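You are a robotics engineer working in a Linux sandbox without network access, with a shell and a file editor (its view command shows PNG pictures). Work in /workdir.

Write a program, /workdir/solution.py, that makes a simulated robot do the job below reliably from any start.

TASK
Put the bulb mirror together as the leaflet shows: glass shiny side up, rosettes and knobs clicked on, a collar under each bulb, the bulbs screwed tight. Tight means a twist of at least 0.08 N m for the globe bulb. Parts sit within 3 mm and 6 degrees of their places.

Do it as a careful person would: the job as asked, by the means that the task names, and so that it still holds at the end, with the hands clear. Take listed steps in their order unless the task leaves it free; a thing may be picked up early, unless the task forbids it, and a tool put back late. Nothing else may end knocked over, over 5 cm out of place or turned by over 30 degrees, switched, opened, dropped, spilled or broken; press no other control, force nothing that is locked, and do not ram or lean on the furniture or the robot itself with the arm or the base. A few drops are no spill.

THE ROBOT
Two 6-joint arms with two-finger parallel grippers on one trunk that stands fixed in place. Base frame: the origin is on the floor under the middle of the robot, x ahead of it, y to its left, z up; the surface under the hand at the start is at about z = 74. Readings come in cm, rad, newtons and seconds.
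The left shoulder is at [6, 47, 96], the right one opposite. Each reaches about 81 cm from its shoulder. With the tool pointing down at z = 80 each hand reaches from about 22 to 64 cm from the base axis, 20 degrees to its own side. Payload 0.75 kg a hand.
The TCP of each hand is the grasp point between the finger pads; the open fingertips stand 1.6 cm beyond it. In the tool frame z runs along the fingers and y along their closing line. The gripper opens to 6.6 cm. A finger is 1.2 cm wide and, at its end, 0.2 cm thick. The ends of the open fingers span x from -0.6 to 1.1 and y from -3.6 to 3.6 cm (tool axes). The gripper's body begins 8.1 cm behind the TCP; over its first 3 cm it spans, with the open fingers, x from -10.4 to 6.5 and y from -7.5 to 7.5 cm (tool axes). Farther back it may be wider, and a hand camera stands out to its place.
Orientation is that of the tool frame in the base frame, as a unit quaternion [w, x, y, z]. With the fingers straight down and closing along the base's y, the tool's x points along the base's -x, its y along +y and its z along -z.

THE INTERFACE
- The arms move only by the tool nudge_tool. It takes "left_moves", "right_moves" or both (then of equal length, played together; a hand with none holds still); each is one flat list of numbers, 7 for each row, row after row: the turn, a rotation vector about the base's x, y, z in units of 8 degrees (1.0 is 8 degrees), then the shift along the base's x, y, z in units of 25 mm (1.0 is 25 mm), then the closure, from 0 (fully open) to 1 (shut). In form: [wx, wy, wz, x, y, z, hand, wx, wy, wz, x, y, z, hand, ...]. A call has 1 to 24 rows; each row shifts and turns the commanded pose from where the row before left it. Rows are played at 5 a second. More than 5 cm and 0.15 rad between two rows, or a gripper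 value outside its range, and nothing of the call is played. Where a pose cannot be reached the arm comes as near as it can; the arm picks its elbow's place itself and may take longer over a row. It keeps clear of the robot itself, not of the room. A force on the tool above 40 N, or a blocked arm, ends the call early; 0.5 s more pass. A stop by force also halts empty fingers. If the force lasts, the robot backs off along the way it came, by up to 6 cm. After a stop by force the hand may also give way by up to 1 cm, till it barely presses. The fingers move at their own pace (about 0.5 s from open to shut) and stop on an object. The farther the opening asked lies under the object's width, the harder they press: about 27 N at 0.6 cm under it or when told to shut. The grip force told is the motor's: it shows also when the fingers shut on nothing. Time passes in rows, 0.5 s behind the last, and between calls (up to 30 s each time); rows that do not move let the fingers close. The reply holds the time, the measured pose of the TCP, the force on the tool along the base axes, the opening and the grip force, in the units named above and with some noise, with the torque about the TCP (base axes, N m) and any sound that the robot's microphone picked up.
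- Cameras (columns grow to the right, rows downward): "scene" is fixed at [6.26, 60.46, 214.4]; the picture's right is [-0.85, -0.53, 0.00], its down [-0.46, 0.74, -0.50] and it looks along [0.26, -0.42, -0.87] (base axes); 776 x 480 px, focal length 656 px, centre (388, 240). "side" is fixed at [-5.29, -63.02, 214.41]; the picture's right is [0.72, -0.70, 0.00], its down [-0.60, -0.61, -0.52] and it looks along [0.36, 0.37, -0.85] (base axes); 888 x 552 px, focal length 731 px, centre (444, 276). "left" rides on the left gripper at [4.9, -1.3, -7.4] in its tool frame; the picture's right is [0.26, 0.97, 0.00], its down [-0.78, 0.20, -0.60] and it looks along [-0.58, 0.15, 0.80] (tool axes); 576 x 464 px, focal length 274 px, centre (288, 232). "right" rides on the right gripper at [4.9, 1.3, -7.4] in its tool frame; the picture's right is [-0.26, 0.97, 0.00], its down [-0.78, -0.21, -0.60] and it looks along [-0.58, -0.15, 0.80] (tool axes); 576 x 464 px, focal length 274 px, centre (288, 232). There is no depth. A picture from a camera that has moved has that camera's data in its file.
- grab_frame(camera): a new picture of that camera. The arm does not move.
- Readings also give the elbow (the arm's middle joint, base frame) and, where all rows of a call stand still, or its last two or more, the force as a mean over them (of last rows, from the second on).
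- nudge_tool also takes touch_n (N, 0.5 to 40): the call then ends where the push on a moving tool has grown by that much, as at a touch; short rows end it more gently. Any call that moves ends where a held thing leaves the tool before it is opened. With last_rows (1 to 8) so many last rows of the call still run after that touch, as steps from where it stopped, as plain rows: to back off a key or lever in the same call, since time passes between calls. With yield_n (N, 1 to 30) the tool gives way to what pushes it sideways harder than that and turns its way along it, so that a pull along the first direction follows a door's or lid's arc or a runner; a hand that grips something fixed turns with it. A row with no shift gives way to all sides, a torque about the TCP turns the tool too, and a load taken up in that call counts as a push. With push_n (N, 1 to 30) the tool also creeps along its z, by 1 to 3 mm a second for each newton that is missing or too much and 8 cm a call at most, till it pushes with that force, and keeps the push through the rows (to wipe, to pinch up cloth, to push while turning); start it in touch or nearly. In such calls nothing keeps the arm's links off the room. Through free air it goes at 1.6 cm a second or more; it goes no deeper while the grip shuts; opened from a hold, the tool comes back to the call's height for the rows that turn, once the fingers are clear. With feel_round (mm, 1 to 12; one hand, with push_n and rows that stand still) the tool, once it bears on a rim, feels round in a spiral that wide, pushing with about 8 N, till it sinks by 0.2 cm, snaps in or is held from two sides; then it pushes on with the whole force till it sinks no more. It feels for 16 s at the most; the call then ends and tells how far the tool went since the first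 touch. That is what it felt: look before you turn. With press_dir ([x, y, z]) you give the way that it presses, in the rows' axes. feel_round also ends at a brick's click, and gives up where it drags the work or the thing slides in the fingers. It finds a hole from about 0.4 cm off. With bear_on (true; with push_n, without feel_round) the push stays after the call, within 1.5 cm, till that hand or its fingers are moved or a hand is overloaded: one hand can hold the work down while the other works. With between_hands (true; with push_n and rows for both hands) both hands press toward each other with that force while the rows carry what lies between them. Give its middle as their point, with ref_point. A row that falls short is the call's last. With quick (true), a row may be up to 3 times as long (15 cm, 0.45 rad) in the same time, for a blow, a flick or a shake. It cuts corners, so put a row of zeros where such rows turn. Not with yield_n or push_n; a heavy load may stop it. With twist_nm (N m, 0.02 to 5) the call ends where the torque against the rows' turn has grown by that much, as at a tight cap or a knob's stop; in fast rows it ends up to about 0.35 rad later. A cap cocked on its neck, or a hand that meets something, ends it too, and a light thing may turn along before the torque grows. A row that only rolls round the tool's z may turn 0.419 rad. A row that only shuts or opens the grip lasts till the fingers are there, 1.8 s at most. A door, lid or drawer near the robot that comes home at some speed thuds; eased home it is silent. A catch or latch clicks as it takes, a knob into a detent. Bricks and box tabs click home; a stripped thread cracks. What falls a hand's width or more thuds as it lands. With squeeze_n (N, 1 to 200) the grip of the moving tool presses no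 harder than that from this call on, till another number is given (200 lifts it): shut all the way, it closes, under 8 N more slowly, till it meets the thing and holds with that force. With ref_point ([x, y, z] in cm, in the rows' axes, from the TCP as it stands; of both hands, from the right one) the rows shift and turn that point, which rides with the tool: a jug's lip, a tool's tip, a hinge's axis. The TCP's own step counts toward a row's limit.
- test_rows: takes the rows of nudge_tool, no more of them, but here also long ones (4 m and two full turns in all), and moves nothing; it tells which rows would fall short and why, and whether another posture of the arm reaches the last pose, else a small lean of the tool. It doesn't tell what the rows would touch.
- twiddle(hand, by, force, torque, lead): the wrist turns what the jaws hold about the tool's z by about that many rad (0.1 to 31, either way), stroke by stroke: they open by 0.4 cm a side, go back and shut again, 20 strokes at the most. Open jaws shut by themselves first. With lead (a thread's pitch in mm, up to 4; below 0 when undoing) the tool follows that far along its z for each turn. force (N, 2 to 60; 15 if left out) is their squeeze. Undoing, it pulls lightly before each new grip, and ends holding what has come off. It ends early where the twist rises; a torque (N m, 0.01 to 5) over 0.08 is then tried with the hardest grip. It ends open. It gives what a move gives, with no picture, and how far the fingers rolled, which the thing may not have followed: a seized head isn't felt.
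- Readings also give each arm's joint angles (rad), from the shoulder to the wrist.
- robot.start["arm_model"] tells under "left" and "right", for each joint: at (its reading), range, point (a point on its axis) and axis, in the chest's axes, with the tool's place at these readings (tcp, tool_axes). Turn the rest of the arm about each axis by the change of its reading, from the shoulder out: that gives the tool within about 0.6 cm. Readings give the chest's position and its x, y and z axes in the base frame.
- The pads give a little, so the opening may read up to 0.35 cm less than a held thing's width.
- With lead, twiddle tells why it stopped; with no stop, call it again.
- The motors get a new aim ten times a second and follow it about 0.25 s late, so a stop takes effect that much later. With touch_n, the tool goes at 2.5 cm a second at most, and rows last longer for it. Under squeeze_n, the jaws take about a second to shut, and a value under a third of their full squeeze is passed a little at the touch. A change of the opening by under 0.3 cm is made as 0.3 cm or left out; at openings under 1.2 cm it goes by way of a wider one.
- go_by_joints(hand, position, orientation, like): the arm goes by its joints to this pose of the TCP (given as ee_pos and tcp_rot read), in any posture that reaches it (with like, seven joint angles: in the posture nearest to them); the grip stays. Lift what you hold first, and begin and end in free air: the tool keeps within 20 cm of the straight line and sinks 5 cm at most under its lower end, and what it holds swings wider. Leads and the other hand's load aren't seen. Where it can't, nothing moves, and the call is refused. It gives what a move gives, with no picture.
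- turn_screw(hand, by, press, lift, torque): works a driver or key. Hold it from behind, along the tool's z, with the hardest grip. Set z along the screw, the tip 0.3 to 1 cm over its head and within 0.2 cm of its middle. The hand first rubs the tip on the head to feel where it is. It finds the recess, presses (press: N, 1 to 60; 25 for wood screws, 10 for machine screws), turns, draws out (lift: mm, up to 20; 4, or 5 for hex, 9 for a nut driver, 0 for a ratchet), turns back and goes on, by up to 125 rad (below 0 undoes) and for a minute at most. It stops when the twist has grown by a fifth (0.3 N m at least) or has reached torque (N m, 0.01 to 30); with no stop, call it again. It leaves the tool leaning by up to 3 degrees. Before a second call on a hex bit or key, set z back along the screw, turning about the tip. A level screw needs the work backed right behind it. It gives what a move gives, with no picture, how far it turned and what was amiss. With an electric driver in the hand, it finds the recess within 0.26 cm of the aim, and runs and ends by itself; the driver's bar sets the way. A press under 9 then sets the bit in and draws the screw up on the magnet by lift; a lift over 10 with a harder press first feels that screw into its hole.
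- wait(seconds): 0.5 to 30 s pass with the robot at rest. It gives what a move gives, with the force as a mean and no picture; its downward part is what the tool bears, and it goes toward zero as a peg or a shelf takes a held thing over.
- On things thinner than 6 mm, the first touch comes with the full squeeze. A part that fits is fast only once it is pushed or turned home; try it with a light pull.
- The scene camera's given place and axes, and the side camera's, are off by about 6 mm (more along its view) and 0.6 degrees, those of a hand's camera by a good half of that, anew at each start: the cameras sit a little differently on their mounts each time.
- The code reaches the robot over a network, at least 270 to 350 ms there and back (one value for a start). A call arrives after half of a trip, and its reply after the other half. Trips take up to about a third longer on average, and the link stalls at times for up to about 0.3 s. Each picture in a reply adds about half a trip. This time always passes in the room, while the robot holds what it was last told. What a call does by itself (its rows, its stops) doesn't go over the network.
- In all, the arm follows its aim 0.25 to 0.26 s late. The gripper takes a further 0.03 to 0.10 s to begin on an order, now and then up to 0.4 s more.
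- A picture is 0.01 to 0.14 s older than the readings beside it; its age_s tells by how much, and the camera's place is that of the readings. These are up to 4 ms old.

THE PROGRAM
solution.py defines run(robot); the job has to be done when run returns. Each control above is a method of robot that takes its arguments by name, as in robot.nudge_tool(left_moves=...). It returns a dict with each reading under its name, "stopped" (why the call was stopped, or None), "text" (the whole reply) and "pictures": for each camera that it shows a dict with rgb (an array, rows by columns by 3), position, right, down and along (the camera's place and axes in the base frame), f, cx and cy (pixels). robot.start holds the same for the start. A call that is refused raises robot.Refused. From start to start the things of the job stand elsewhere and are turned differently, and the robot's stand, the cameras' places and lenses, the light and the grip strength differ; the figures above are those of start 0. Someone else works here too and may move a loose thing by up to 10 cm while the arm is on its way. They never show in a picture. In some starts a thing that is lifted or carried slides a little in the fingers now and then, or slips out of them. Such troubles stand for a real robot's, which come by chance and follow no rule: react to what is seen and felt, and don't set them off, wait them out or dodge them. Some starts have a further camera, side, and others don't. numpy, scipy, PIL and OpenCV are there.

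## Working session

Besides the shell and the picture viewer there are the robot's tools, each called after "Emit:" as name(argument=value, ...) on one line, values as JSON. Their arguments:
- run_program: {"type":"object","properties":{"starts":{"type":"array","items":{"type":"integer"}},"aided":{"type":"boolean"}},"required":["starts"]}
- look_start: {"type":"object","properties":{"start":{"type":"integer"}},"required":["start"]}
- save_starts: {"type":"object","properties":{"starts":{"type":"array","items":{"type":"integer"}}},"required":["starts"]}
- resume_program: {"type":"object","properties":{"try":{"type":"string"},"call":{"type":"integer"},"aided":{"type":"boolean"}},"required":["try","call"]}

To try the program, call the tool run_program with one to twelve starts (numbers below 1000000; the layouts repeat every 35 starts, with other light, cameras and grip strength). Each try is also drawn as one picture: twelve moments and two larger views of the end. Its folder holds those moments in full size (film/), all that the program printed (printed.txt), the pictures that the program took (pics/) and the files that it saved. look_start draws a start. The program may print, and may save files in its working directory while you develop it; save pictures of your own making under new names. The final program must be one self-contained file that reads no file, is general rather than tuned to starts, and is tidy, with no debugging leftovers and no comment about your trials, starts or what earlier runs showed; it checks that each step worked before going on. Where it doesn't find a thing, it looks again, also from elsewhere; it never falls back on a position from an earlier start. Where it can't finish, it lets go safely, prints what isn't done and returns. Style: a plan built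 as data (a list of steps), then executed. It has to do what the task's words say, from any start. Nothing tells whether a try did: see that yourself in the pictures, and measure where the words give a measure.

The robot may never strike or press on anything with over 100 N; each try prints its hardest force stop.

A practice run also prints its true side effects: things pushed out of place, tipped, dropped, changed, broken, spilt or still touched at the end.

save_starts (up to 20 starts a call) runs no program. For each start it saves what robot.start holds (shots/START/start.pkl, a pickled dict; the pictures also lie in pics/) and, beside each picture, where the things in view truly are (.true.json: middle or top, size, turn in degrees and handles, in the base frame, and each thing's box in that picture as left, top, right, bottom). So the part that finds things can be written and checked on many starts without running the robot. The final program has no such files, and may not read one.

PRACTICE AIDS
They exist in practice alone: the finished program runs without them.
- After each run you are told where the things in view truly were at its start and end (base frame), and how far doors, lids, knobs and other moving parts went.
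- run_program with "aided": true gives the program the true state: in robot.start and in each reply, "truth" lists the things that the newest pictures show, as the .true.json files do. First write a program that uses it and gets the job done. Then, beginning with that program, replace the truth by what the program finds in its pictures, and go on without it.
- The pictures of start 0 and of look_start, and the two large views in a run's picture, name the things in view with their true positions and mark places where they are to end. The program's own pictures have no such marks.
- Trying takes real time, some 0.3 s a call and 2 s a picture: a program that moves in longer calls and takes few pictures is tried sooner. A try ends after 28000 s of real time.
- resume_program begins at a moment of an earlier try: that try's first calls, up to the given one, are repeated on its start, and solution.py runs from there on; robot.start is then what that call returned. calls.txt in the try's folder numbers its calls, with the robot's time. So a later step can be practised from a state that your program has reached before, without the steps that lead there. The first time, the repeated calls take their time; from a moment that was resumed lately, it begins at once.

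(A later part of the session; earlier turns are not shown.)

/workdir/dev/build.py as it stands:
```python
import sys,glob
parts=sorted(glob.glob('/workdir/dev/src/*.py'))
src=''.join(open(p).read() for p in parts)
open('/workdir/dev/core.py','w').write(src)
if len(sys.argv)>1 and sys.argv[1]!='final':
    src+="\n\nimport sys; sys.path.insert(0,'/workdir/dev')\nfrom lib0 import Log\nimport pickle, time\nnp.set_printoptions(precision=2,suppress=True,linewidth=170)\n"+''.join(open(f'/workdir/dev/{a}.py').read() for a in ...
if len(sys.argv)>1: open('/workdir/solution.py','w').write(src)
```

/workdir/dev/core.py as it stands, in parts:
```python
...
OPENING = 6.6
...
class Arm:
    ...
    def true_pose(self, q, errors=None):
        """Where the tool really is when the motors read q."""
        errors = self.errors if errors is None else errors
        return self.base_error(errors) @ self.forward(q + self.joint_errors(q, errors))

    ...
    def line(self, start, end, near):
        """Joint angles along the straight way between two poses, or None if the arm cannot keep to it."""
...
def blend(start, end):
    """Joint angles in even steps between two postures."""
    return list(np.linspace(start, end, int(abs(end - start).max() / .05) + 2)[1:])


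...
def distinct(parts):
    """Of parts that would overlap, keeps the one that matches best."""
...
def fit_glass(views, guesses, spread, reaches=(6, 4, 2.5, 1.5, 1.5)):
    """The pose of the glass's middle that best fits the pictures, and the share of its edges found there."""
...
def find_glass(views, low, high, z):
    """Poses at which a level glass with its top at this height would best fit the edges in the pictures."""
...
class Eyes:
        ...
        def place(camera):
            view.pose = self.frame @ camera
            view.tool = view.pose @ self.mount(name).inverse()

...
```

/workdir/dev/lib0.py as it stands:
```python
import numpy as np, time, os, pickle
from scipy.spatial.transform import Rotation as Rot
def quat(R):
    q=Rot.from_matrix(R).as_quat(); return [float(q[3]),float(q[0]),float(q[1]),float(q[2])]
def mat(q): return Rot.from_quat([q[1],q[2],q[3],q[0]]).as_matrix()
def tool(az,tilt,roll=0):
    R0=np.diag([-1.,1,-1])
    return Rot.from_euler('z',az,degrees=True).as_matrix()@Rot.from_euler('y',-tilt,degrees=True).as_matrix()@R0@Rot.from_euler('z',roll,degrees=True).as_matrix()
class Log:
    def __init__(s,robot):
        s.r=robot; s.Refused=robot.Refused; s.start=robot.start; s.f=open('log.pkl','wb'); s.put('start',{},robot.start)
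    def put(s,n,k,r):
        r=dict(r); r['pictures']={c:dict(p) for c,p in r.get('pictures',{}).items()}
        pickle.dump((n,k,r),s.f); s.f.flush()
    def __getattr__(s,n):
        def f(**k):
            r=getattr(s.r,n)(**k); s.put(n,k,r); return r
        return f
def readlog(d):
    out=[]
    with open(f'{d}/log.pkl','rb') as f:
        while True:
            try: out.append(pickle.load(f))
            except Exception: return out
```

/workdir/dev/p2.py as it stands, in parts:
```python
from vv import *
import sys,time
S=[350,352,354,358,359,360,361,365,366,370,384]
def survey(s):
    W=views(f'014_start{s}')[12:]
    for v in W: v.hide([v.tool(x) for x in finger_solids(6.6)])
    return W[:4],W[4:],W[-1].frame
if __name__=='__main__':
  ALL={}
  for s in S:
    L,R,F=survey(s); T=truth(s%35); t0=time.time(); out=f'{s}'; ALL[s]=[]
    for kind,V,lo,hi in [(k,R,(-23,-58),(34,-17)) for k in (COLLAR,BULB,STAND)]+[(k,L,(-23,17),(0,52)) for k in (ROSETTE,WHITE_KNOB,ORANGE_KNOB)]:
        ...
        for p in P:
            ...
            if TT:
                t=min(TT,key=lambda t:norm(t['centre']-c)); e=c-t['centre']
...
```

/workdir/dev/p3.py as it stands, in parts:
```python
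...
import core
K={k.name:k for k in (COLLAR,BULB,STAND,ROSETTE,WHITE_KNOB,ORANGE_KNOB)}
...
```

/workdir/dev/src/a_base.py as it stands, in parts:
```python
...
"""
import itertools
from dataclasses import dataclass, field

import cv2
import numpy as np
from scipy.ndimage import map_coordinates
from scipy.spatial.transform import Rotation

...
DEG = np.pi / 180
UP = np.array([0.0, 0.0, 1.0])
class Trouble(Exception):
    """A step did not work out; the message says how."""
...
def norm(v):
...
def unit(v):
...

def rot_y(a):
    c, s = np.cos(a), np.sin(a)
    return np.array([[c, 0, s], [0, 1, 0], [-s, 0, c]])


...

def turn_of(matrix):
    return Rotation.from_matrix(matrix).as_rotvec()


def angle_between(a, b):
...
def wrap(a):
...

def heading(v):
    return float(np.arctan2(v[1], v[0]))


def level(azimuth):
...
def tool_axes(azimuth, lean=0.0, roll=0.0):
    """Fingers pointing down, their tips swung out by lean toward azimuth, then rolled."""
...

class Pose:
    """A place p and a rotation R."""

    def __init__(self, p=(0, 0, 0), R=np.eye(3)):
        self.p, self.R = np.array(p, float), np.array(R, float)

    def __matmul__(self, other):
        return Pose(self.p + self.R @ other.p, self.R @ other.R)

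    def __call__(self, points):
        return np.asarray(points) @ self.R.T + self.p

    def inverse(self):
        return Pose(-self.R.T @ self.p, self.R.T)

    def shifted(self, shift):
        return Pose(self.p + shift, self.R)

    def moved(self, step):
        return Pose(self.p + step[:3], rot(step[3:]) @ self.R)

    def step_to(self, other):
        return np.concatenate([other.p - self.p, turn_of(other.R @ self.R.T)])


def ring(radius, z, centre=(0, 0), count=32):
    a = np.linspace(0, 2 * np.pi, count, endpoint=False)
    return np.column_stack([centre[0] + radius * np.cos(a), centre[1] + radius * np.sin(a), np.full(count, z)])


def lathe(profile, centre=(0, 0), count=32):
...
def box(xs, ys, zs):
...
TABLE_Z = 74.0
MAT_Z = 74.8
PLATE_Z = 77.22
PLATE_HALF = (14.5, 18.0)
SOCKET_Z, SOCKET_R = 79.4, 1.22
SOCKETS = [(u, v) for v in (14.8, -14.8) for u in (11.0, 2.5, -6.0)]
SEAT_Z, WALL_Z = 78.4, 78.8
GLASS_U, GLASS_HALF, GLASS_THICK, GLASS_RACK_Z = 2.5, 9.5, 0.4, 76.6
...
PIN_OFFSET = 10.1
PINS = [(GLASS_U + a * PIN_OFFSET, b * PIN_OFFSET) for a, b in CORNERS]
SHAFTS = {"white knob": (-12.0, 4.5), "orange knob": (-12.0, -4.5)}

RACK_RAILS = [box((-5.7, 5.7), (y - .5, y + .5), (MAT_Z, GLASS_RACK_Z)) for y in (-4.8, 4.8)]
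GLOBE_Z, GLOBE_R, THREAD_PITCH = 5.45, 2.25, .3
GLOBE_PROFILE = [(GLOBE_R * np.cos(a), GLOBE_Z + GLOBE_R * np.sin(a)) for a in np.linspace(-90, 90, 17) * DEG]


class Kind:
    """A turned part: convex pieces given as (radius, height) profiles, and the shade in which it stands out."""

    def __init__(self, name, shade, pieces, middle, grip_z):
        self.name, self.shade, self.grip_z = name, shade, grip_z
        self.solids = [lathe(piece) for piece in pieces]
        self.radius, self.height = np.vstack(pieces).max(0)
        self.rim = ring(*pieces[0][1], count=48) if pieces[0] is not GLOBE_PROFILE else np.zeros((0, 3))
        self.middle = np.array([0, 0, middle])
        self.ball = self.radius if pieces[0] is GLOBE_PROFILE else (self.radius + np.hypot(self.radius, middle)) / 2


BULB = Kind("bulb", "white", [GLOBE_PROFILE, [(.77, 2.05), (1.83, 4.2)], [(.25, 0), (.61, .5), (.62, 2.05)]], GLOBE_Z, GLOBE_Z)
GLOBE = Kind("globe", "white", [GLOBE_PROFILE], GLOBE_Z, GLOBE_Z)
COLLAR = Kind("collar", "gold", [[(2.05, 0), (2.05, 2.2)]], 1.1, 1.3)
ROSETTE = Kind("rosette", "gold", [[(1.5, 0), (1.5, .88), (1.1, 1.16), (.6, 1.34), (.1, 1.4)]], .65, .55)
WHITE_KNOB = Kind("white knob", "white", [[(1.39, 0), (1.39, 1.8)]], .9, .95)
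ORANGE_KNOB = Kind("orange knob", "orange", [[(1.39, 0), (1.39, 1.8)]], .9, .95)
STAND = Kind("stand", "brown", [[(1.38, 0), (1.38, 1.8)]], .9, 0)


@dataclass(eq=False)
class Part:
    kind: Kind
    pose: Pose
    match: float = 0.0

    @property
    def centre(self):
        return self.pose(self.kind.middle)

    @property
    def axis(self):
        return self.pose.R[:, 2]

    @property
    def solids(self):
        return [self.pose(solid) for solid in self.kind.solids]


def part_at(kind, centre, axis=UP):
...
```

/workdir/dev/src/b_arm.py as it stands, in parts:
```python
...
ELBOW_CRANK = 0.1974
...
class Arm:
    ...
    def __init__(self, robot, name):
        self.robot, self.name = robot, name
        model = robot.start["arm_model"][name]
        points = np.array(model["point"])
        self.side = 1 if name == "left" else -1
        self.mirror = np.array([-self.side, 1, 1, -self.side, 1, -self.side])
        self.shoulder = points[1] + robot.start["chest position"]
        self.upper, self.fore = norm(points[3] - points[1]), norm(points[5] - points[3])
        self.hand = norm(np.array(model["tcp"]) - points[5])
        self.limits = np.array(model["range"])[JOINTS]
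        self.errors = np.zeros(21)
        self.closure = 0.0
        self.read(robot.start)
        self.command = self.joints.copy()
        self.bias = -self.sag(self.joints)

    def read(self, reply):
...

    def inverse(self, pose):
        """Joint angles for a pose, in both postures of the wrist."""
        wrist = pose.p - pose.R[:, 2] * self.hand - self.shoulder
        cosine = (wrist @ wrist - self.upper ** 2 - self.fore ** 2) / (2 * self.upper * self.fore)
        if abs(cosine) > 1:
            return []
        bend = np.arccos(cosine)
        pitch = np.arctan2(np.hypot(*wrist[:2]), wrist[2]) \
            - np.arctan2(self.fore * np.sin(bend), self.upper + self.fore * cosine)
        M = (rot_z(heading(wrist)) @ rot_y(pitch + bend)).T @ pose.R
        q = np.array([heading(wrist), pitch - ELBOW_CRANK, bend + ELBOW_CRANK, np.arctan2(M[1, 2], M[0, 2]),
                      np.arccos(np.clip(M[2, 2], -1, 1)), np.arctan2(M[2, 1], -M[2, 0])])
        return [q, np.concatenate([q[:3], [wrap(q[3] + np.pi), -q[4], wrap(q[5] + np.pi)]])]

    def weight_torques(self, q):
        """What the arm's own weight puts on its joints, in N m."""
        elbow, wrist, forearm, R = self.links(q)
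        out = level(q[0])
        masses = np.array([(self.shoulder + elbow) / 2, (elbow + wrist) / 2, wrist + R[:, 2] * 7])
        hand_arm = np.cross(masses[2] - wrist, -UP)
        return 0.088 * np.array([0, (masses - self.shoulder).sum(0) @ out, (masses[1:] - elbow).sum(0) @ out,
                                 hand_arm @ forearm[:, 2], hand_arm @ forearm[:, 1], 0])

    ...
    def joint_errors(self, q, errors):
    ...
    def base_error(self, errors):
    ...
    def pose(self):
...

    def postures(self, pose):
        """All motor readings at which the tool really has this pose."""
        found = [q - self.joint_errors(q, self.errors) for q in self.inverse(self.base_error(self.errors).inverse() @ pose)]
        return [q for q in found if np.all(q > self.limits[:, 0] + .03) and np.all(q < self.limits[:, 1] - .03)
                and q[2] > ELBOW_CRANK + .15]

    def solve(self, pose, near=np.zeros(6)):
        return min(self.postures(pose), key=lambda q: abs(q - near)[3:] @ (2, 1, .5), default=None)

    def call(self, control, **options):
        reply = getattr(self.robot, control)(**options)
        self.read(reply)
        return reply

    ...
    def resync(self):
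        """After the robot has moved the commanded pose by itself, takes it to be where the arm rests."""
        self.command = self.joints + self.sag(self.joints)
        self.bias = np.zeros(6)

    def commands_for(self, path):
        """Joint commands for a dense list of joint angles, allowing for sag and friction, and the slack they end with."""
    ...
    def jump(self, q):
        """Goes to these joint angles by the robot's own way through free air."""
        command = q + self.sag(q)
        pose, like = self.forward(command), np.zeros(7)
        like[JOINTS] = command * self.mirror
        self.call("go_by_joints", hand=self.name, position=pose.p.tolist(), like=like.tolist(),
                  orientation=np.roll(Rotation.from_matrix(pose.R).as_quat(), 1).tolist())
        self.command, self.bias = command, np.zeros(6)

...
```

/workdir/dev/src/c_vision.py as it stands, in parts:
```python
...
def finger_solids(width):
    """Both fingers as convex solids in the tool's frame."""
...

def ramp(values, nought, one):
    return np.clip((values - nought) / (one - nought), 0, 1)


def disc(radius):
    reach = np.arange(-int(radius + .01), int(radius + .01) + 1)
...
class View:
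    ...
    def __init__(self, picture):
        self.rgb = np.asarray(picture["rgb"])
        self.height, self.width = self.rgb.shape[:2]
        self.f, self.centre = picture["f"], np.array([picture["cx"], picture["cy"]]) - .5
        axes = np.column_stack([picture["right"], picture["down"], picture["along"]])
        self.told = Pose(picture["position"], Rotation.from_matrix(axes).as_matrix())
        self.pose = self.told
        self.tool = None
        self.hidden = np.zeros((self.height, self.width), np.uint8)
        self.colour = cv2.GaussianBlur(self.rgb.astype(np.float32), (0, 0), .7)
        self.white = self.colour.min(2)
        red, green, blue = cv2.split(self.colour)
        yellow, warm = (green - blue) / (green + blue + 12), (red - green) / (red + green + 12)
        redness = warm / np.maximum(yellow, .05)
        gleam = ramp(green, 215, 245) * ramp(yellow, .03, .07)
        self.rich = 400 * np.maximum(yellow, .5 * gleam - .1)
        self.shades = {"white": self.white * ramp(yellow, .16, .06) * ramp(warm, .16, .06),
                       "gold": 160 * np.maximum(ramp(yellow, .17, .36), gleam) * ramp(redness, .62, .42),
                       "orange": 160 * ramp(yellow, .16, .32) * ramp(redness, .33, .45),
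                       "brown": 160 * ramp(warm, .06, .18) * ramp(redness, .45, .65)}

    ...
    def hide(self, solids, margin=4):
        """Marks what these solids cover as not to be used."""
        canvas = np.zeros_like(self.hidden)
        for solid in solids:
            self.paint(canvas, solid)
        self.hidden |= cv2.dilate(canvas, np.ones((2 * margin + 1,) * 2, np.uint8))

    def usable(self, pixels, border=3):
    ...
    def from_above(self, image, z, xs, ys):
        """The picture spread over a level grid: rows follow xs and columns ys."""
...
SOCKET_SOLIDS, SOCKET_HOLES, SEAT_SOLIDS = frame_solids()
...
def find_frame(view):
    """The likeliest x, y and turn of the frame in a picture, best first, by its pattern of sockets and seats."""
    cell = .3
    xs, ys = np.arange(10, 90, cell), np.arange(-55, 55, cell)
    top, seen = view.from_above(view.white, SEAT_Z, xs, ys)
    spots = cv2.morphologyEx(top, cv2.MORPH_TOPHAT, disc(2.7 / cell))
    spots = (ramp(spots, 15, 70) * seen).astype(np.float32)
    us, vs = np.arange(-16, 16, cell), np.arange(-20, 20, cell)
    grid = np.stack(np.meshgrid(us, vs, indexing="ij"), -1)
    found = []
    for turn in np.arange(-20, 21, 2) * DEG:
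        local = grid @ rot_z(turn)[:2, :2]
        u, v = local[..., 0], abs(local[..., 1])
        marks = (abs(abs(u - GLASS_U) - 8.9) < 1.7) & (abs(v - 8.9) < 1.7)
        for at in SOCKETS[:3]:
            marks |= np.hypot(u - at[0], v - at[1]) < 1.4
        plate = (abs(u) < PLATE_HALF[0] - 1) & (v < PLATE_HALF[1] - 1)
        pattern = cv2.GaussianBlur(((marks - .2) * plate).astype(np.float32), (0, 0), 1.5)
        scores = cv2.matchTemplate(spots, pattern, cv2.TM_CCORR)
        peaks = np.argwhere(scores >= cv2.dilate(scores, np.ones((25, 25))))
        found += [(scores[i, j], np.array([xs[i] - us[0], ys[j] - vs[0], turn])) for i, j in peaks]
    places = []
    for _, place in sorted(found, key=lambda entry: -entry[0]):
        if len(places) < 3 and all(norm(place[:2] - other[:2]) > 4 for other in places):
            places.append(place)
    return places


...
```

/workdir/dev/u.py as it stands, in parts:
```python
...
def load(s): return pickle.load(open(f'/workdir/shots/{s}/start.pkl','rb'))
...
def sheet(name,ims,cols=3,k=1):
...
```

```bash
cd /workdir/dev; python3 - <<'E'
s=open('src/a_base.py').read()
a=s.index('def rot_y(a):'); b=s.index('def turn_of')
s=s[:a]+'''def rot_about(i, j, angles):
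    """Rotations that turn axis i toward axis j, for one angle or an array of them."""
    R = np.zeros(np.shape(angles) + (3, 3))
    R[..., i, i] = R[..., j, j] = np.cos(angles)
    R[..., j, i] = np.sin(angles)
    R[..., i, j], R[..., 3 - i - j, 3 - i - j] = -R[..., j, i], 1
    return R


rot_x, rot_y, rot_z = partial(rot_about, 1, 2), partial(rot_about, 2, 0), partial(rot_about, 0, 1)


'''+s[b:]
s=s.replace('from dataclasses import dataclass, field\n','from dataclasses import dataclass\nfrom functools import partial\n')
a=s.index('class Pose:'); b=s.index('    def inverse(self):')
s=s[:a]+'''class Pose:
    """A place p and a rotation R, or arrays of them."""

    def __init__(self, p=(0, 0, 0), R=np.eye(3)):
        self.p, self.R = np.array(p, float), np.array(R, float)

    def __matmul__(self, other):
        return Pose(self.p + (self.R @ other.p[..., None])[..., 0], self.R @ other.R)

    def __call__(self, points):
        return np.asarray(points) @ self.R.swapaxes(-1, -2) + (self.p[..., None, :] if self.p.ndim > 1 else self.p)

    def __getitem__(self, index):
        return Pose(self.p[index], self.R[index])

'''+s[b:]
s=s.replace('''def ring(radius''','''def pose_with(point, place, R):
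    """The pose with this rotation that puts one of its own points at a place."""
    return Pose(place - R @ point, R)


def stacked(poses):
    return Pose([pose.p for pose in poses], [pose.R for pose in poses])


def ring(radius''',1)
s=s.replace("RACK_RAILS = [box((-5.7, 5.7), (y - .5, y + .5), (MAT_Z, GLASS_RACK_Z)) for y in (-4.8, 4.8)]",
"RACK_RAILS = [box((-7.6, 7.6), (y - 1, y + 1), (MAT_Z, GLASS_RACK_Z)) for y in (-4.75, 4.75)]")
s=s.replace('''PINS = [''','''PINS = [''')
open('src/a_base.py','w').write(s)

s=open('src/b_arm.py').read()
a=s.index('    def inverse(self, pose):'); b=s.index('    def weight_torques')
s=s[:a]+'''    def inverse(self, pose):
        """Joint angles for a pose or an array of poses, with the wrist bent forward; nan where out of reach."""
        x, y, z = np.moveaxis(pose.p - pose.R[..., 2] * self.hand - self.shoulder, -1, 0)
        cosine = (x * x + y * y + z * z - self.upper ** 2 - self.fore ** 2) / (2 * self.upper * self.fore)
        bend, waist = np.arccos(np.where(abs(cosine) < 1, cosine, np.nan)), np.arctan2(y, x)
        pitch = np.arctan2(np.hypot(x, y), z) - np.arctan2(self.fore * np.sin(bend), self.upper + self.fore * cosine)
        M = (rot_z(waist) @ rot_y(pitch + bend)).swapaxes(-1, -2) @ pose.R
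        return np.stack([waist, pitch - ELBOW_CRANK, bend + ELBOW_CRANK, np.arctan2(M[..., 1, 2], M[..., 0, 2]),
                         np.arccos(np.clip(M[..., 2, 2], -1, 1)), np.arctan2(M[..., 2, 1], -M[..., 2, 0])], -1)

    def strain(self, poses):
        """How awkward each of these poses is for the arm; infinite where it is out of the question."""
        q = self.inverse(poses)
        bend, wrist = q[..., 2] - ELBOW_CRANK, q[..., 4]
        room = np.minimum(q - self.errors[:6] - self.limits[:, 0], self.limits[:, 1] + self.errors[:6] - q).min(-1)
        cost = 5 * ramp(bend, .75, .27) ** 2 + 4 * ramp(wrist, .6, .22) ** 2 + 3 * ramp(room, .5, .13) ** 2 \\
            + .2 * q[..., 3] ** 2 + .08 * q[..., 5] ** 2
        return np.where((bend > .27) & (wrist > .22) & (room > .13), cost, np.inf)

'''+s[b:]
a=s.index('    def postures(self, pose):'); b=s.index('    def call(self')
s=s[:a]+'''    def postures(self, pose):
        """All motor readings at which the tool really has this pose."""
        q = self.inverse(self.base_error(self.errors).inverse() @ pose)
        flipped = np.array([*q[:3], wrap(q[3] + np.pi), -q[4], wrap(q[5] + np.pi)])
        found = [q - self.joint_errors(q, self.errors) for q in (q, flipped) if q[2] > ELBOW_CRANK + .12]
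        return [q for q in found if np.all(q > self.limits[:, 0] + .03) and np.all(q < self.limits[:, 1] - .03)]

    def solve(self, pose, near=None):
        """The posture nearest to the given one, or else the one with the wrist bent forward; None if there is none."""
        return min(self.postures(pose), default=None,
                   key=lambda q: -q[4] if near is None else abs(q - near)[3:] @ (2, 1, .5))

'''+s[b:]
s=s.replace('''        self.closure = 0.0
''','''        self.closure = 0.0
        self.astray = False
''')
s=s.replace('''        self.bias = np.zeros(6)

    def commands_for''','''        self.bias, self.astray = np.zeros(6), True

    def commands_for''')
s=s.replace("self.command, self.bias = command, np.zeros(6)","self.command, self.bias, self.astray = command, np.zeros(6), False")
open('src/b_arm.py','w').write(s)
s=open('src/c_vision.py').read()
r='''def ramp(values, nought, one):
    return np.clip((values - nought) / (one - nought), 0, 1)


'''
s=s.replace(r,''); open('src/c_vision.py','w').write(s)
s=open('src/a_base.py').read(); s=s.replace('def heading(v):',r+'def heading(v):'); open('src/a_base.py','w').write(s)
E
sed -n 1,30p /workdir/runs/016_start461/calls.txt | cut -c1-150; grep -n "heard\|snap" /workdir/runs/012_start111/printed.txt | head; cat /workdir/runs/012_start111/printed.txt | cut -c1-170 | head -70; python3 - <<'E'
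from lib0 import *
L=readlog('/workdir/runs/012_start111')
for n,k,r in L:
    if 'heard' in r.get('text',''): print({a:b for a,b in r.items() if a!='pictures'}); break
print(len(readlog('/workdir/runs/016_start461')))
E
tail -2 /workdir/runs/016_start461/calls.txt | cut -c1-150
```

```text
1 2.4 s go_by_joints
2 3.5 s nudge_tool
3 3.8 s grab_frame
4 5.1 s nudge_tool
5 5.4 s grab_frame
6 8.1 s nudge_tool
7 10.4 s go_by_joints
8 11.4 s nudge_tool
9 11.7 s grab_frame
10 13.1 s nudge_tool
11 13.5 s grab_frame
12 16.4 s nudge_tool
13 16.7 s grab_frame
14 19.4 s go_by_joints
15 19.6 s grab_frame
16 21.3 s go_by_joints
17 21.6 s grab_frame
18 23.5 s go_by_joints
19 23.8 s grab_frame
20 25.6 s go_by_joints
21 25.9 s grab_frame
22 28.2 s go_by_joints
23 28.5 s grab_frame
24 32.4 s go_by_joints
25 32.7 s grab_frame
26 35.7 s go_by_joints
27 38.2 s go_by_joints
28 38.6 s grab_frame
29 40.2 s go_by_joints
30 40.5 s grab_frame
15:   push z 78.78 92.5 [37.86 14.08 80.63] F [-4.5  4.9  8.6] M [-0.05, 0.05, 0.03] w 2.9 17.7  ['heard: snap']
mount True [ 0.4   0.08 -0.04]
mount True [ 0.34 -0.21 -0.03]
frame [46.4  1.   0. ]
pick [-0.5 -0.8 1.9] [-0.6 -0.7 0.7] [0.1 -0.9 0.7] [1.3 -0.4 0.7]
   grip 66.6 [38.03 38.94 76.67] F [-2.2   0.67  8.68] M [0.21, 0.12, 0.02] w 2.9 17.7  
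reg 170
aim [-0.1 1.3 2.6] [0.9 0.1 -0.4] [1.3 -1.1 -0.4] [-0.7 0.6 1.2] [-0.6 0.4 -0.4] [-0.4 -0.1 -0.1]
   z 79.78 [-0.22 -0.12 -0.22] [-2.4  2.7  0.8] 
   z 79.68 [ 1.04 -0.65  0.75] [-2.4  2.  -0.3] 
   z 79.38 [ 0.01 -0.09 -0.21] [ 0.1 -0.3  1.4] 
   z 79.16 [-0.33  0.47 -0.39] [-2.8  3.4  1.5] 
   z 78.98 [-0.36  0.33 -0.18] [-3.8  2.8  1.7] 
   z 78.91 [-0.16  0.13  1.12] [-4.8  4.9  3.3] 
   z 78.89 [-0.11  0.09  2.94] [-5.5  5.4  5.8] 
   push z 78.78 92.5 [37.86 14.08 80.63] F [-4.5  4.9  8.6] M [-0.05, 0.05, 0.03] w 2.9 17.7  ['heard: snap']
   push z 78.77 93.7 [37.87 14.07 80.62] F [-4.9  6.5 16.1] M [-0.19, 0.07, 0.04] w 2.9 17.3  
   push z 78.77 94.9 [37.88 14.07 80.62] F [-3.1  3.3 20.6] M [-0.03, 0.32, -0.07] w 2.9 17.4  
   push z 78.77 96.2 [37.88 14.07 80.62] F [-3.2  6.1 21.9] M [-0.16, 0.16, -0.05] w 2.9 17.5  
   push z 78.77 97.4 [37.88 14.07 80.62] F [-5.5  6.2 26.6] M [-0.18, 0.23, -0.05] w 2.9 17.4  
   push z 78.77 98.7 [37.89 14.07 80.62] F [-3.8  5.4 30.8] M [-0.19, 0.22, -0.09] w 2.9 18.0  
   push z 78.76 99.9 [37.89 14.07 80.61] F [-2.8  3.4 34.8] M [-0.2, 0.33, -0.1] w 2.9 17.1  
   push z 78.77 101.5 [37.87 14.07 80.62] F [ 0.4 -0.9  4.5] M [-0.1, 0.12, -0.03] w 2.9 17.8 stopped in row 2 (left hand): the force on the tool passed its limit at 41 N
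    truth rosette [37.4, 14.4, 79.5] -101.0 0 {}
Traceback (most recent call last):
  File "solution.py", line 841, in run
    try: EXP[START%1000//35 if START>=35 else 0](robot)
         ~~~~~~~~~~~~~~~~~~~~~~~~~~~~~~~~~~~~~~~^^^^^^^
  File "solution.py", line 880, in e_press
    pt=pick(a,eyes,np.array([36.4,44.6,74.8]),-10*DEG,30*DEG,4.4)
  File "solution.py", line 861, in pick
    goto(a,P); a.grip(w); a.move(P.shifted(UP*4)); shot(eyes,a,'pre'); a.move(P.shifted(UP*.3),speed=6); aim(a,TIP,p,.06,3,'pick')
                          ~~~~~~^^^^^^^^^^^^^^^^^
  File "solution.py", line 310, in move
    raise Trouble(f"the {self.name} arm cannot reach {np.round(pose.p)}")
<run_path>.Trouble: the left arm cannot reach [36. 45. 81.]
{'stopped': None, 'text': "t: 92.5\nleft_ee_pos: [37.8, 14.16, 80.45]\nleft_tcp_rot: [-0.015, 0.352, 0.936, 0.005]\nleft_ft_force: [-4.5, 4.9, 8.6]\nleft_moment: [-0.05, 0.05, 0.03]\nleft_width: 2.9\nleft_gripper_force: 17.7\nleft_joint angles: [0.801, 0.593, 0.0, 1.587, 0.003, 0.995, 0.079]\nleft_elbow: [21.08, 31.41, 117.6]\nright_ee_pos: [24.86, -55.44, 104.71]\nright_tcp_rot: [-0.004, -0.018, 1.0, -0.021]\nright_ft_force: [0.9, 0.4, 0.8]\nright_moment: [0.0, 0.03, -0.01]\nright_width: 6.6\nright_gripper_force: 0.0\nright_joint angles: [-0.38, -0.513, 0.0, 2.096, -0.044, 1.55, -0.415]\nright_elbow: [-2.8, -43.51, 125.1]\nleft joints allow a turn about the tool's z of: [3.142, -2.967]\nchest position: [-0.02, 0.01, 96.0]\nchest axes: [[1.0, 0.0, 0.0002], [0.0, 1.0, 0.0], [-0.0002, 0.0, 1.0]]\nheard: snap", 't': 92.5, 'left_ee_pos': [37.8, 14.16, 80.45], 'left_tcp_rot': [-0.015, 0.352, 0.936, 0.005], 'left_ft_force': [-4.5, 4.9, 8.6], 'left_moment': [-0.05, 0.05, 0.03], 'left_width': 2.9, 'left_gripper_force': 17.7, 'left_joint angles': [0.801,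 0.593, 0.0, 1.587, 0.003, 0.995, 0.079], 'left_elbow': [21.08, 31.41, 117.6], 'right_ee_pos': [24.86, -55.44, 104.71], 'right_tcp_rot': [-0.004, -0.018, 1.0, -0.021], 'right_ft_force': [0.9, 0.4, 0.8], 'right_moment': [0.0, 0.03, -0.01], 'right_width': 6.6, 'right_gripper_force': 0.0, 'right_joint angles': [-0.38, -0.513, 0.0, 2.096, -0.044, 1.55, -0.415], 'right_elbow': [-2.8, -43.51, 125.1], "left joints allow a turn about the tool's z of": [3.142, -2.967], 'chest position': [-0.02, 0.01, 96.0], 'chest axes': [[1.0, 0.0, 0.0002], [0.0, 1.0, 0.0], [-0.0002, 0.0, 1.0]], 'heard': 'snap', 'truth': [{'name': 'bulb mirror frame', 'centre': [45.0, 4.3, 76.8], 'size': [36.0, 29.0, 5.6], 'yaw': -90.0, 'tilt': 0, 'foot_top_z': [74.0, 79.6]}, {'name': 'square looking glass', 'centre': [50.5, 36.3, 76.8], 'size': [19.0, 19.0, 0.4], 'yaw': -90.0, 'tilt': 0, 'foot_top_z': [76.6, 77.0]}, {'name': 'bulb collar', 'centre': [40.8, -20.9, 75.9], 'size': [4.2, 4.0, 2.2], 'yaw': -90.0, 'tilt': 0, 'foot_top_z': [74.8, 77.0]}, {'name': 'bulb collar', 'centre': [36.8, -27.5, 75.9], 'size': [4.2, 4.0, 2.2], 'yaw': -42.0, 'tilt': 0, 'foot_top_z': [74.8, 77.0]}, {'name': 'bulb collar', 'centre': [41.6, -35.3, 75.9], 'size': [4.2, 4.0, 2.2], 'yaw': 82.0, 'tilt': 0, 'foot_top_z': [74.8, 77.0]}, {'name': 'bulb collar', 'centre': [28.5, -19.8, 75.7], 'size': [4.2, 4.0, 2.2], 'yaw': 37.0, 'tilt': 17, 'foot_top_z': [73.8, 77.5]}, {'name': 'bulb collar', 'centre': [28.3, -27.1, 75.6], 'size': [4.2, 4.0, 2.2], 'yaw': 74.0, 'tilt': 15, 'foot_top_z': [73.9, 77.3]}, {'name': 'bulb collar', 'centre': [31.4, -34.9, 75.9], 'size': [4.2, 4.0, 2.2], 'yaw': 48.0, 'tilt': 0, 'foot_top_z': [74.8, 77.0]}, {'name': 'globe bulb', 'centre': [66.2, -35.5, 75.7], 'size': [4.5, 4.5, 7.7], 'yaw': -163.0, 'tilt': 71, 'foot_top_z':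 [72.4, 79.1]}, {'name': 'globe bulb', 'centre': [62.3, -38.3, 75.7], 'size': [4.5, 4.5, 7.7], 'yaw': -10.0, 'tilt': 71, 'foot_top_z': [71.5, 80.0]}, {'name': 'globe bulb', 'centre': [71.2, -22.4, 75.7], 'size': [4.5, 4.5, 7.7], 'yaw': -31.0, 'tilt': 71, 'foot_top_z': [72.4, 79.1]}, {'name': 'globe bulb', 'centre': [49.8, -20.9, 78.6], 'size': [4.5, 4.5, 7.7], 'yaw': -90.0, 'tilt': 0, 'foot_top_z': [74.8, 82.5]}, {'name': 'globe bulb', 'centre': [49.8, -27.5, 78.6], 'size': [4.5, 4.5, 7.7], 'yaw': -90.0, 'tilt': 0, 'foot_top_z': [74.8, 82.5]}, {'name': 'globe bulb', 'centre': [49.8, -34.1, 78.6], 'size': [4.5, 4.5, 7.7], 'yaw': -90.0, 'tilt': 0, 'foot_top_z': [74.8, 82.5]}, {'name': 'corner rosette', 'centre': [36.4, 44.6, 75.5], 'size': [3.0, 3.0, 1.4], 'yaw': 21.0, 'tilt': 0, 'foot_top_z': [74.8, 76.2]}, {'name': 'corner rosette', 'centre': [37.4, 14.4, 79.5], 'size': [3.0, 3.0, 1.4], 'yaw': -101.0, 'tilt': 0, 'foot_top_z': [78.8, 80.2]}]}
77
75 116.5 s go_by_joints
76 116.8 s grab_frame
```

```bash
cd /workdir/dev; python3 - <<'E'
s=open('src/a_base.py').read()
a=s.index('class Kind:'); b=s.index('@dataclass(eq=False)\nclass Part')
s=s[:a]+'''class Kind:
    """A turned part: convex pieces given as (radius, height) profiles, and the shade in which it stands out.

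    The pads take it at grip_z over its base, with the fingertips no lower than tip_z.
    """

    def __init__(self, name, shade, pieces, middle, grip_z=0.0, tip_z=0.0):
        self.name, self.shade, self.grip_z, self.tip_z = name, shade, grip_z, tip_z
        self.solids = [lathe(piece) for piece in pieces]
        self.radius, self.height = np.vstack(pieces).max(0)
        self.opening = 2 * self.radius + 1.2
        self.rim = ring(*pieces[0][1], count=48) if pieces[0] is not GLOBE_PROFILE else np.zeros((0, 3))
        self.middle = np.array([0, 0, middle])
        self.ball = self.radius if pieces[0] is GLOBE_PROFILE else (self.radius + np.hypot(self.radius, middle)) / 2


BULB = Kind("bulb", "white", [GLOBE_PROFILE, [(.77, 2.05), (1.83, 4.2)], [(.25, 0), (.61, .5), (.62, 2.05)]], GLOBE_Z)
GLOBE = Kind("globe", "white", [GLOBE_PROFILE], GLOBE_Z)
COLLAR = Kind("collar", "gold", [[(2.05, 0), (2.05, 2.2)]], 1.1, 1.35, .4)
ROSETTE = Kind("rosette", "gold", [[(1.5, 0), (1.5, .88), (1.1, 1.16), (.6, 1.34), (.1, 1.4)]], .65, .55, .15)
WHITE_KNOB = Kind("white knob", "white", [[(1.39, 0), (1.39, 1.8)]], .9, 1.1, .35)
ORANGE_KNOB = Kind("orange knob", "orange", [[(1.39, 0), (1.39, 1.8)]], .9, 1.1, .35)
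STAND = Kind("stand", "brown", [[(1.38, 0), (1.38, 1.8)]], .9)


@dataclass(frozen=True)
class Slot:
    """A place on the frame for a part, whose base first touches there at the height top and is home at home."""
    kind: Kind
    at: tuple
    top: float
    home: float

    def pose(self, frame):
        return Pose(frame((*self.at, self.home)))


ROSETTE_SLOTS = [Slot(ROSETTE, at, 79.5, WALL_Z) for at in PINS]
COLLAR_SLOTS = [Slot(COLLAR, at, SOCKET_Z, PLATE_Z) for at in SOCKETS]
BULB_SLOTS = [Slot(BULB, at, SOCKET_Z, 78.35) for at in SOCKETS]
KNOB_SLOTS = [Slot(WHITE_KNOB, SHAFTS[0], 78.3, 77.35), Slot(ORANGE_KNOB, SHAFTS[1], 78.3, 77.35)]
TIGHT_Z = 77.45


'''+s[b:]
s=s.replace('SHAFTS = {"white knob": (-12.0, 4.5), "orange knob": (-12.0, -4.5)}','SHAFTS = [(-12.0, 4.5), (-12.0, -4.5)]')
s=s.replace('SOCKETS = [(u, v) for v in (14.8, -14.8) for u in (11.0, 2.5, -6.0)]','SOCKETS = [(u, v) for u in (11.0, 2.5, -6.0) for v in (14.8, -14.8)]')
s=s.replace('''    @property
    def solids(self):
        return [self.pose(solid) for solid in self.kind.solids]
''','''    @property
    def solids(self):
        return [self.pose(solid) for solid in self.kind.solids]

    def seen_from(self, pose):
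        """The same part in the frame in which its own frame has this pose."""
        return Part(self.kind, pose @ self.pose, self.match)
''')
open('src/a_base.py','w').write(s)
s=open('src/c_vision.py').read()
s=s.replace("for at in SOCKETS[:3]:","for at in SOCKETS[::2]:")
s=s.replace('''                       "brown": 160''','''                       "wood": 160 * ramp(yellow, .04, .1) * ramp(warm, .03, .08),
                       "brown": 160''')
open('src/c_vision.py','w').write(s)
E
cat > src/e_table.py <<'E'


# ---------------------------------------------------------------- the table and what is on it

CELL = .25
XS, YS = np.arange(10, 100, CELL), np.arange(-85, 85, CELL)
GRID = np.stack([*np.meshgrid(XS, YS, indexing="ij"), np.zeros((len(XS), len(YS)))], -1)
GAPS = np.array([0, .25, .5, .75, 1.0, 1.5, 2.25], np.float32)
TRUNK_X, BIN_Z, LEAFLET_Z = 16.5, 83.0, 103.0
GLASS_BOX = box(*[(-GLASS_HALF, GLASS_HALF)] * 2, (-GLASS_THICK / 2, GLASS_THICK / 2))
GLASS_HOME = Pose((GLASS_U, 0, SEAT_Z + GLASS_THICK / 2))
FRAME_SOLIDS = [box(*[(-half, half) for half in PLATE_HALF], (TABLE_Z, PLATE_Z)), *SOCKET_SOLIDS, *sum(SEAT_SOLIDS, []),
                *(ring(.35, 79.6, at) for at in PINS), *(ring(.35, 78.3, at) for at in SHAFTS)]


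def cells(points):
    return (points[..., :2] - (XS[0], YS[0])) / CELL


def stamp(heights, solid):
    """Raises a map of heights to the top of a convex solid."""
    at = cells(solid)[:, ::-1]
    low, high = np.maximum(np.floor(at.min(0)), 0).astype(int), np.maximum(at.max(0) + 2, 0).astype(int)
    patch = heights[low[1]:high[1], low[0]:high[0]]
    if patch.size:
        canvas, levels = np.zeros(patch.shape, np.float32), np.round(solid[:, 2] / .2)
        for layer in np.unique(levels):
            hull = cv2.convexHull((at[levels >= layer] - low).astype(np.float32))
            cv2.fillConvexPoly(canvas, (hull * 8).round().astype(np.int32), float(solid[levels == layer, 2].max()), shift=3)
        np.maximum(patch, canvas, out=patch)


class Ground:
    """A map of heights that tells how much room there is round points."""

    def __init__(self, floor, solids):
        self.heights = floor.copy()
        for solid in solids:
            stamp(self.heights, solid)
        self.layers = np.stack([cv2.dilate(self.heights, disc(gap / CELL)) for gap in GAPS], -1)

    def around(self, points):
        """The greatest height within each of the gaps of these points."""
        at = np.clip(cells(points).round().astype(int), 0, np.array(self.heights.shape) - 1)
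        return self.layers[at[..., 0], at[..., 1]]

    def room(self, points, weight=1.0):
        """The gap to the nearest thing, with gaps below the points multiplied by weight."""
        return np.minimum(GAPS, (points[..., 2:] - self.around(points)) * weight).max(-1)


def votes(views, shade, limit, z, blur):
    """For each cell, the share of the pictures in which it has a shade, and the number that show it."""
    total, weight = np.zeros((2, len(XS), len(YS)), np.float32)
    for view in views:
        top, seen = view.from_above(view.shades[shade], z, XS, YS)
        total, weight = total + (top > limit) * seen, weight + seen
    total, weight = (cv2.GaussianBlur(image, (0, 0), blur / CELL) for image in (total, weight))
    return total / (weight + .02), weight


def map_floor(views, frame, covers):
    """The heights of what stays put: the table, the mats, the bins, the leaflet and the robot's trunk."""
    views = [view.without(covers) for view in views]
    floor = np.where(votes(views, "wood", 80, MAT_Z, .35)[0] > .55, TABLE_Z, MAT_Z).astype(np.float32)
    u, v = np.moveaxis(frame.inverse()(GRID)[..., :2], -1, 0)
    share, count = votes(views, "white", 105, TABLE_Z + 1, .2)
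    white = (share > .7) & (count > 1.5) & ((u > 17.5) | (abs(v) > 45) & (u > -8))
    count, labels = cv2.connectedComponents(cv2.morphologyEx(white.astype(np.uint8), cv2.MORPH_OPEN, disc(2)))
    for label in range(1, count):
        patch = labels == label
        if patch.sum() * CELL ** 2 > 40:
            outline_of = cv2.convexHull(np.argwhere(patch)[:, ::-1].astype(np.int32))
            if abs(v[patch]).min() < 10:
                patch &= (abs(v) < 32) & (u < 40)
                front = np.polyval(np.polyfit(*front_edge(u[patch], v[patch]), 1), v)
                outline_of = cv2.convexHull(np.argwhere(patch)[:, ::-1].astype(np.int32))
                top = np.clip(TABLE_Z + 4 * (u - front + 1), TABLE_Z, LEAFLET_Z)
            else:
                top = BIN_Z
            inside = cv2.dilate(cv2.fillConvexPoly(np.zeros_like(labels, np.uint8), outline_of, 1), disc(2))
            floor = np.maximum(floor, inside * top).astype(np.float32)
    floor[XS < TRUNK_X] = 110
    return floor


def front_edge(u, v):
    """Places across a patch, and where it begins at each."""
    strips = np.linspace(*np.percentile(v, (15, 85)), 9)
    return strips, [u[abs(v - strip) < 2].min(initial=40) for strip in strips]


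class Table:
    """What is known of the things: those lying about in the base frame, those on the mirror by their slots."""

    def __init__(self, eyes):
        self.eyes = eyes
        self.floor = np.where(GRID[..., 0] < TRUNK_X, 110, 86).astype(np.float32)
        self.loose = []
        self.placed = {}
        self.glass = self.rack = None

    def mounted(self):
        """The parts on the mirror."""
        return [Part(slot.kind, Pose(self.eyes.frame((*slot.at, z)))) for slot, z in self.placed.items()]

    def solids(self, without=None):
        """Everything but the frame itself, less a part and whatever is at its place."""
        parts = [part for part in self.loose + self.mounted()
                 if without is None or part.kind is not without.kind or norm(part.centre - without.centre) > 1.5]
        glass = [] if self.glass is None else [self.glass(GLASS_BOX)]
        return [solid for part in parts for solid in part.solids] + glass

    def ground(self, without=None):
        rails = [] if self.rack is None else [self.rack(rail) for rail in RACK_RAILS]
        return Ground(self.floor, [self.eyes.frame(solid) for solid in FRAME_SOLIDS] + rails + self.solids(without))
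E
cat > src/f_routes.py <<'E'


# ---------------------------------------------------------------- grips and routes

SPINS = np.arange(-180, 180, 10) * DEG
TIP = np.array([.35, 0, 1.6])
GLOBE_PAD = np.array([.22, 0, .15])
FINGER_SECTIONS = np.array([(1.6, -.14, .83, .2), (-2.5, -1.6, 1.7, 2.0), (-4, -2.2, 3.0, 3.0), (-7.3, -2.6, 3.2, 3.3)])[::-1]
HAND_BODY = np.vstack([box((-2.2, 2.2), np.linspace(-7.5, 7.5, 9), (-7.3, -10)),
                       box((4.3, 6.6), (-2.4, 0, 2.4), (-6.6, -8.7, -11)),
                       box(np.linspace(-11.5, -3, 5), (-2.3, 2.3), (-9.5, -14)),
                       box((-3.2, 3.2), (-3.2, 3.2), (-12, -15, -18, -21, -24))])
HOP_COST = 3.0


def finger_points(width):
    """Points over both fingers in the tool's frame."""
    points = []
    for z in (1.6, .8, 0, -1.2, -2.5, -4, -5.6, -7.3):
        back, front, thick = (np.interp(z, FINGER_SECTIONS[:, 0], column) for column in FINGER_SECTIONS.T[1:])
        points.append(box((back, (back + front) / 2, front), width / 2 + np.array([0, thick]), (z,)))
    points = np.vstack(points)
    return np.vstack([points, points * (1, -1, 1)])


def crowding(poses, ground, width):
    """How near the hand comes to things at each of these poses; infinite where it would press on them."""
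    fingers = finger_points(width)
    gaps = ground.room(poses(fingers), np.where(fingers[:, 2:] > .5, 4, 1.5)).min(-1) / .75
    body = ground.room(poses(HAND_BODY)).min(-1) / 2
    return np.where((body > .3) & (gaps > -1.2), 6 * ramp(gaps, 1, -1.2) ** 2 * 2.2 ** 2 + 5 * ramp(body, 1, .3) ** 2, np.inf)


def efforts(arm, poses, ground, width):
    """What it costs an arm to work at each of these poses, coming from above."""
    costs = np.maximum(arm.strain(poses), arm.strain(poses.shifted(UP * 4.5)))
    possible = np.isfinite(costs)
    if possible.any():
        costs[possible] += crowding(poses[possible], ground, width)
    return costs


def spun(grips):
    """Each pose of the tool in a part's frame, at all spins about the part's axis."""
    return Pose(np.zeros((len(SPINS), 3)), rot_z(SPINS)) @ Pose(grips.p[..., None, :], grips.R[..., None, :, :])


def grip_of(kind, lean, twist=0.0):
    """The tool's pose in a part's frame; lean is about the closing line, twist tips that line."""
    R = rot_x(twist) @ tool_axes(0, lean)
    if kind is BULB:
        return pose_with(GLOBE_PAD, kind.middle, R)
    tip = kind.tip_z + .5 * abs(np.sin(lean))
    depth = max(0, kind.grip_z - tip) / np.cos(lean)
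    return pose_with(TIP - (0, 0, depth), UP * max(tip, kind.grip_z), R)


@cache
def grips_of(kind):
    """The ways to hold a part, and what each costs for setting it in and for merely moving it."""
    if kind is BULB:
        lean, twist = np.array(list(itertools.product(np.arange(-120, 121, 8), (0, 10, -10, 20, -20)))).T
        moving = (twist / 20) ** 2 + (lean / 120) ** 2
        setting = moving + (twist / 20) ** 2 + 2.5 * ramp(lean, 24, 0) + 2 * ramp(abs(lean), 50, 90) ** 2
    else:
        lean = np.arange(-35, 51, 5)
        twist, moving = 0 * lean, (lean / 45) ** 2
        setting = 2 * moving
    return stacked([grip_of(kind, a * DEG, b * DEG) for a, b in zip(lean, twist)]), setting, moving


@dataclass(eq=False)
class Site:
    """Where a part lies or may be put, and the slot, if it is one."""
    pose: Pose
    slot: Slot = None


@dataclass
class Hop:
    arm: Arm
    part: Part
    grip: Pose
    site: Site
    cost: float


def stopovers(table, ground, kind):
    """Free places where a part can be left for the other hand, or for another grip."""
    frame = table.eyes.frame
    if kind is not BULB:
        spots = frame([(-11.8, v, PLATE_Z) for v in np.arange(-15, 15.1, 2.5)])
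        rims = ground.around(spots[:, None] + np.vstack([ring(r, 0) for r in (0, 1, kind.radius)]))[..., 3]
        return [Site(Pose(spot)) for spot, rim in zip(spots, rims) if rim.max() < PLATE_Z + .1]
    sites = [Site(slot.pose(frame), slot) for slot in BULB_SLOTS if slot not in table.placed]
    uneven = (abs(ground.heights - MAT_Z) > .1) | (abs(frame.inverse()(GRID)[..., 1] + 31) > 12)
    room = cv2.distanceTransform((~uneven).astype(np.uint8), cv2.DIST_L2, 5) * CELL
    middle = GRID[np.unravel_index(room.argmax(), room.shape)]
    for azimuth in np.arange(0, 360, 30) * DEG:
        axis = level(azimuth) * np.sin(LYING_TILT) + UP * np.cos(LYING_TILT)
        sites.append(Site(part_at(BULB, middle + level(azimuth) * 1.2 + UP * (MAT_Z + GLOBE_R), axis).pose))
    return sites


def plan_hop(table, arms, parts, slot):
    """The first hop of the easiest route that brings one of these parts to a slot, or None if there is no route."""
    kind, ground = slot.kind, table.ground()
    grips, setting, moving = grips_of(kind)
    poses = spun(grips)

    def costs_at(site, ground):
        return [efforts(arm, site.pose @ poses, ground, kind.opening) for arm in arms]

    goal = Site(slot.pose(table.eyes.frame), slot)
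    sites = [goal] + [site for site in stopovers(table, ground, kind) if site.slot is not slot]
    taking = np.array([costs_at(site, ground) for site in sites]).min(-1)
    leaving = taking + np.array([moving if site.slot is None else setting for site in sites])[:, None]
    between = (taking[:, None] + leaving[None]).min((2, 3)) + HOP_COST
    to_go = np.where(np.arange(len(sites)) == 0, 0, np.inf)
    for _ in range(2):
        to_go = np.minimum(to_go, (between + to_go).min(1))
    hops = []
    for part in parts:
        picking = np.array(costs_at(Site(part.pose), table.ground(without=part)))
        totals = picking.min(-1) + leaving + to_go[:, None, None]
        totals[[norm(site.pose.p - part.pose.p) < 1 and angle_between(site.pose.R[:, 2], part.axis) < .4 for site in sites]] = np.inf
        site, arm, grip = np.unravel_index(totals.argmin(), totals.shape)
        hops.append(Hop(arms[arm], part, poses[grip, picking[arm, grip].argmin()], sites[site], totals.min()))
    return min((hop for hop in hops if np.isfinite(hop.cost)), key=lambda hop: hop.cost, default=None)


def plan_strokes(table, arms, slot):
    """The arm, the grip and the range of spins with which a bulb is best screwed in."""
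    bulb = Part(BULB, slot.pose(table.eyes.frame))
    ground, best = table.ground(without=bulb), (np.inf, None)
    grips = stacked([grip_of(BULB, lean * DEG) for lean in range(15, 71, 5)])
    for arm in arms:
        costs = np.maximum(*(efforts(arm, bulb.pose.shifted(UP * down) @ spun(grips), ground, BULB.opening)
                             for down in (0, TIGHT_Z - slot.home)))
        for steps in range(3, 11):
            worst = np.max([np.roll(costs, -k, 1) for k in range(steps + 1)], axis=0) + 30 / steps
            grip, first = np.unravel_index(worst.argmin(), worst.shape)
            if worst.min() < best[0]:
                best = (worst.min(), (arm, grips[grip], SPINS[first] + np.arange(steps + 1) * (SPINS[1] - SPINS[0])))
    return best


def plan_way(arm, goal, ground, load=()):
    """Joint angles along the lowest way to a posture that keeps the hand, and points that it carries, clear."""
    points = np.vstack([finger_points(arm.width), HAND_BODY, *load])

    def rising(q, height):
        pose = arm.true_pose(q)
        ends = [pose.shifted(UP * min(height, 3)), pose.shifted(UP * height - pose.R[:, 2] * max(height - 3, 0) / 2)]
        first = arm.line(pose, ends[0], q)
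        second = first and arm.line(*ends, first[-1])
        return second and [q] + first + second

    heights = (0, 3, 6, 9, 13, 18)
    rises = [{height: rising(q, height) for height in heights} for q in (arm.joints, goal)]
    best = (-np.inf, None)
    for up, down in sorted(itertools.product(heights, heights), key=lambda pair: sum(pair) + max(pair) / 4):
        if rises[0][up] and rises[1][down]:
            path = rises[0][up][:-1] + blend(rises[0][up][-1], rises[1][down][-1]) + rises[1][down][-2::-1]
            poses = stacked([arm.true_pose(q) for q in path])
            room = ground.room(poses(points)).min(1)
            wanted = np.min([room[end] + .35 * np.linalg.norm(poses.p - poses.p[end], axis=1) - .55 for end in (0, -1)], axis=0)
            spare = (room - np.minimum(wanted, 2.2)).min()
            if spare >= 0:
                return path
            best = max(best, (spare, path), key=lambda entry: entry[0])
    if best[0] < -1.2:
        raise Trouble(f"the {arm.name} arm finds no clear way")
    return best[1]


def plan_look(arm, ground, target, distance, azimuth, lean=0.0, roll=0.0):
    """A posture from which the hand's camera sees a point, turned about as asked."""
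    azimuths, leans = np.meshgrid(azimuth + np.arange(-40, 41, 10) * DEG, lean + np.arange(-20, 51, 5) * DEG)
    R = tool_axes(azimuths, leans, roll)
    sight = np.array([4.9, -1.3 * arm.side, -7.4]) + distance * unit((-.42, .13 * arm.side, .9))
    poses = Pose(target - R @ sight, R)
    costs = efforts(arm, poses, ground, OPENING) + ((azimuths - azimuth) / .4) ** 2 + ((leans - lean) / .3) ** 2
    costs[ground.room(poses(finger_points(OPENING))).min(-1) < 2] = np.inf
    return arm.solve(poses[np.unravel_index(costs.argmin(), costs.shape)]) if np.isfinite(costs.min()) else None
E
python3 - <<'E'
s=open('/workdir/dev/src/a_base.py').read()
s=s.replace('from functools import partial','from functools import cache, partial').replace('import itertools\n','import copy\nimport itertools\n').replace('from scipy.ndimage import map_coordinates\n','')
s=s.replace("GLOBE_PROFILE = [","LYING_TILT = 71 * DEG\nGLOBE_PROFILE = [")
open('/workdir/dev/src/a_base.py','w').write(s)
s=open('/workdir/dev/src/c_vision.py').read()
s=s.replace('''        self.hidden |= cv2.dilate(canvas, np.ones((2 * margin + 1,) * 2, np.uint8))
''','''        self.hidden = self.hidden | cv2.dilate(canvas, np.ones((2 * margin + 1,) * 2, np.uint8))

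    def without(self, solids, margin=3):
        """The same picture, less what these solids cover."""
        view = copy.copy(self)
        view.hide(solids, margin)
        return view
''')
open('/workdir/dev/src/c_vision.py','w').write(s)
E
python3 build.py; cat > p9.py <<'E'
from p3 import *
import types
A=pickle.load(open('parts.pkl','rb'))
def world(s):
    L,R,F=survey(s); G=find_glass(L,F.p[:2]+(-22,10),F.p[:2]+(34,58),77.0); P,m=fit_glass(L,G,[.4,.4,.15,.003,.003,.03])
    V=views(f'014_start{s}')
    for v in V: v.hide([v.tool(x) for x in finger_solids(6.6)])
    T=Table(types.SimpleNamespace(frame=F)); T.loose=distinct([Part(K[n],Pose(p,Rr),m) for n,p,Rr,m in A[s] if m>.5 and n!='stand'])+[Part(K[n],Pose(p,Rr),m) for n,p,Rr,m in A[s] if m>.45 and n=='stand']
    T.glass=P; T.rack=Pose(P.p*(1,1,0),P.R)
    t0=time.time(); T.floor=map_floor(V,F,T.solids()+[F(FRAME_SOLIDS[0])]+[F(x) for x in SOCKET_SOLIDS]); print(s,'%.1f'%(time.time()-t0),end=' ')
    return T
def draw(H):
    im=cv2.applyColorMap((np.sqrt(np.clip(H-74,0,30)/30)*255).astype(np.uint8),cv2.COLORMAP_TURBO)[...,::-1]; return im[::-1,::-1]
if __name__=='__main__':
    W={s:world(s) for s in S}; pickle.dump({s:(T.eyes.frame,T.floor,[(p.kind.name,p.pose,p.match) for p in T.loose],T.glass,T.rack) for s,T in W.items()},open('worlds.pkl','wb'))
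    sheet('a',[draw(T.ground().heights) for T in W.values()],3,.9)
E
python3 p9.py
```

```text
350 1.6 352 1.3 354 1.1 358 1.2 359 1.1 360 1.4 361 1.3 365 1.2 366 1.7 370 1.8 384 1.9 
```

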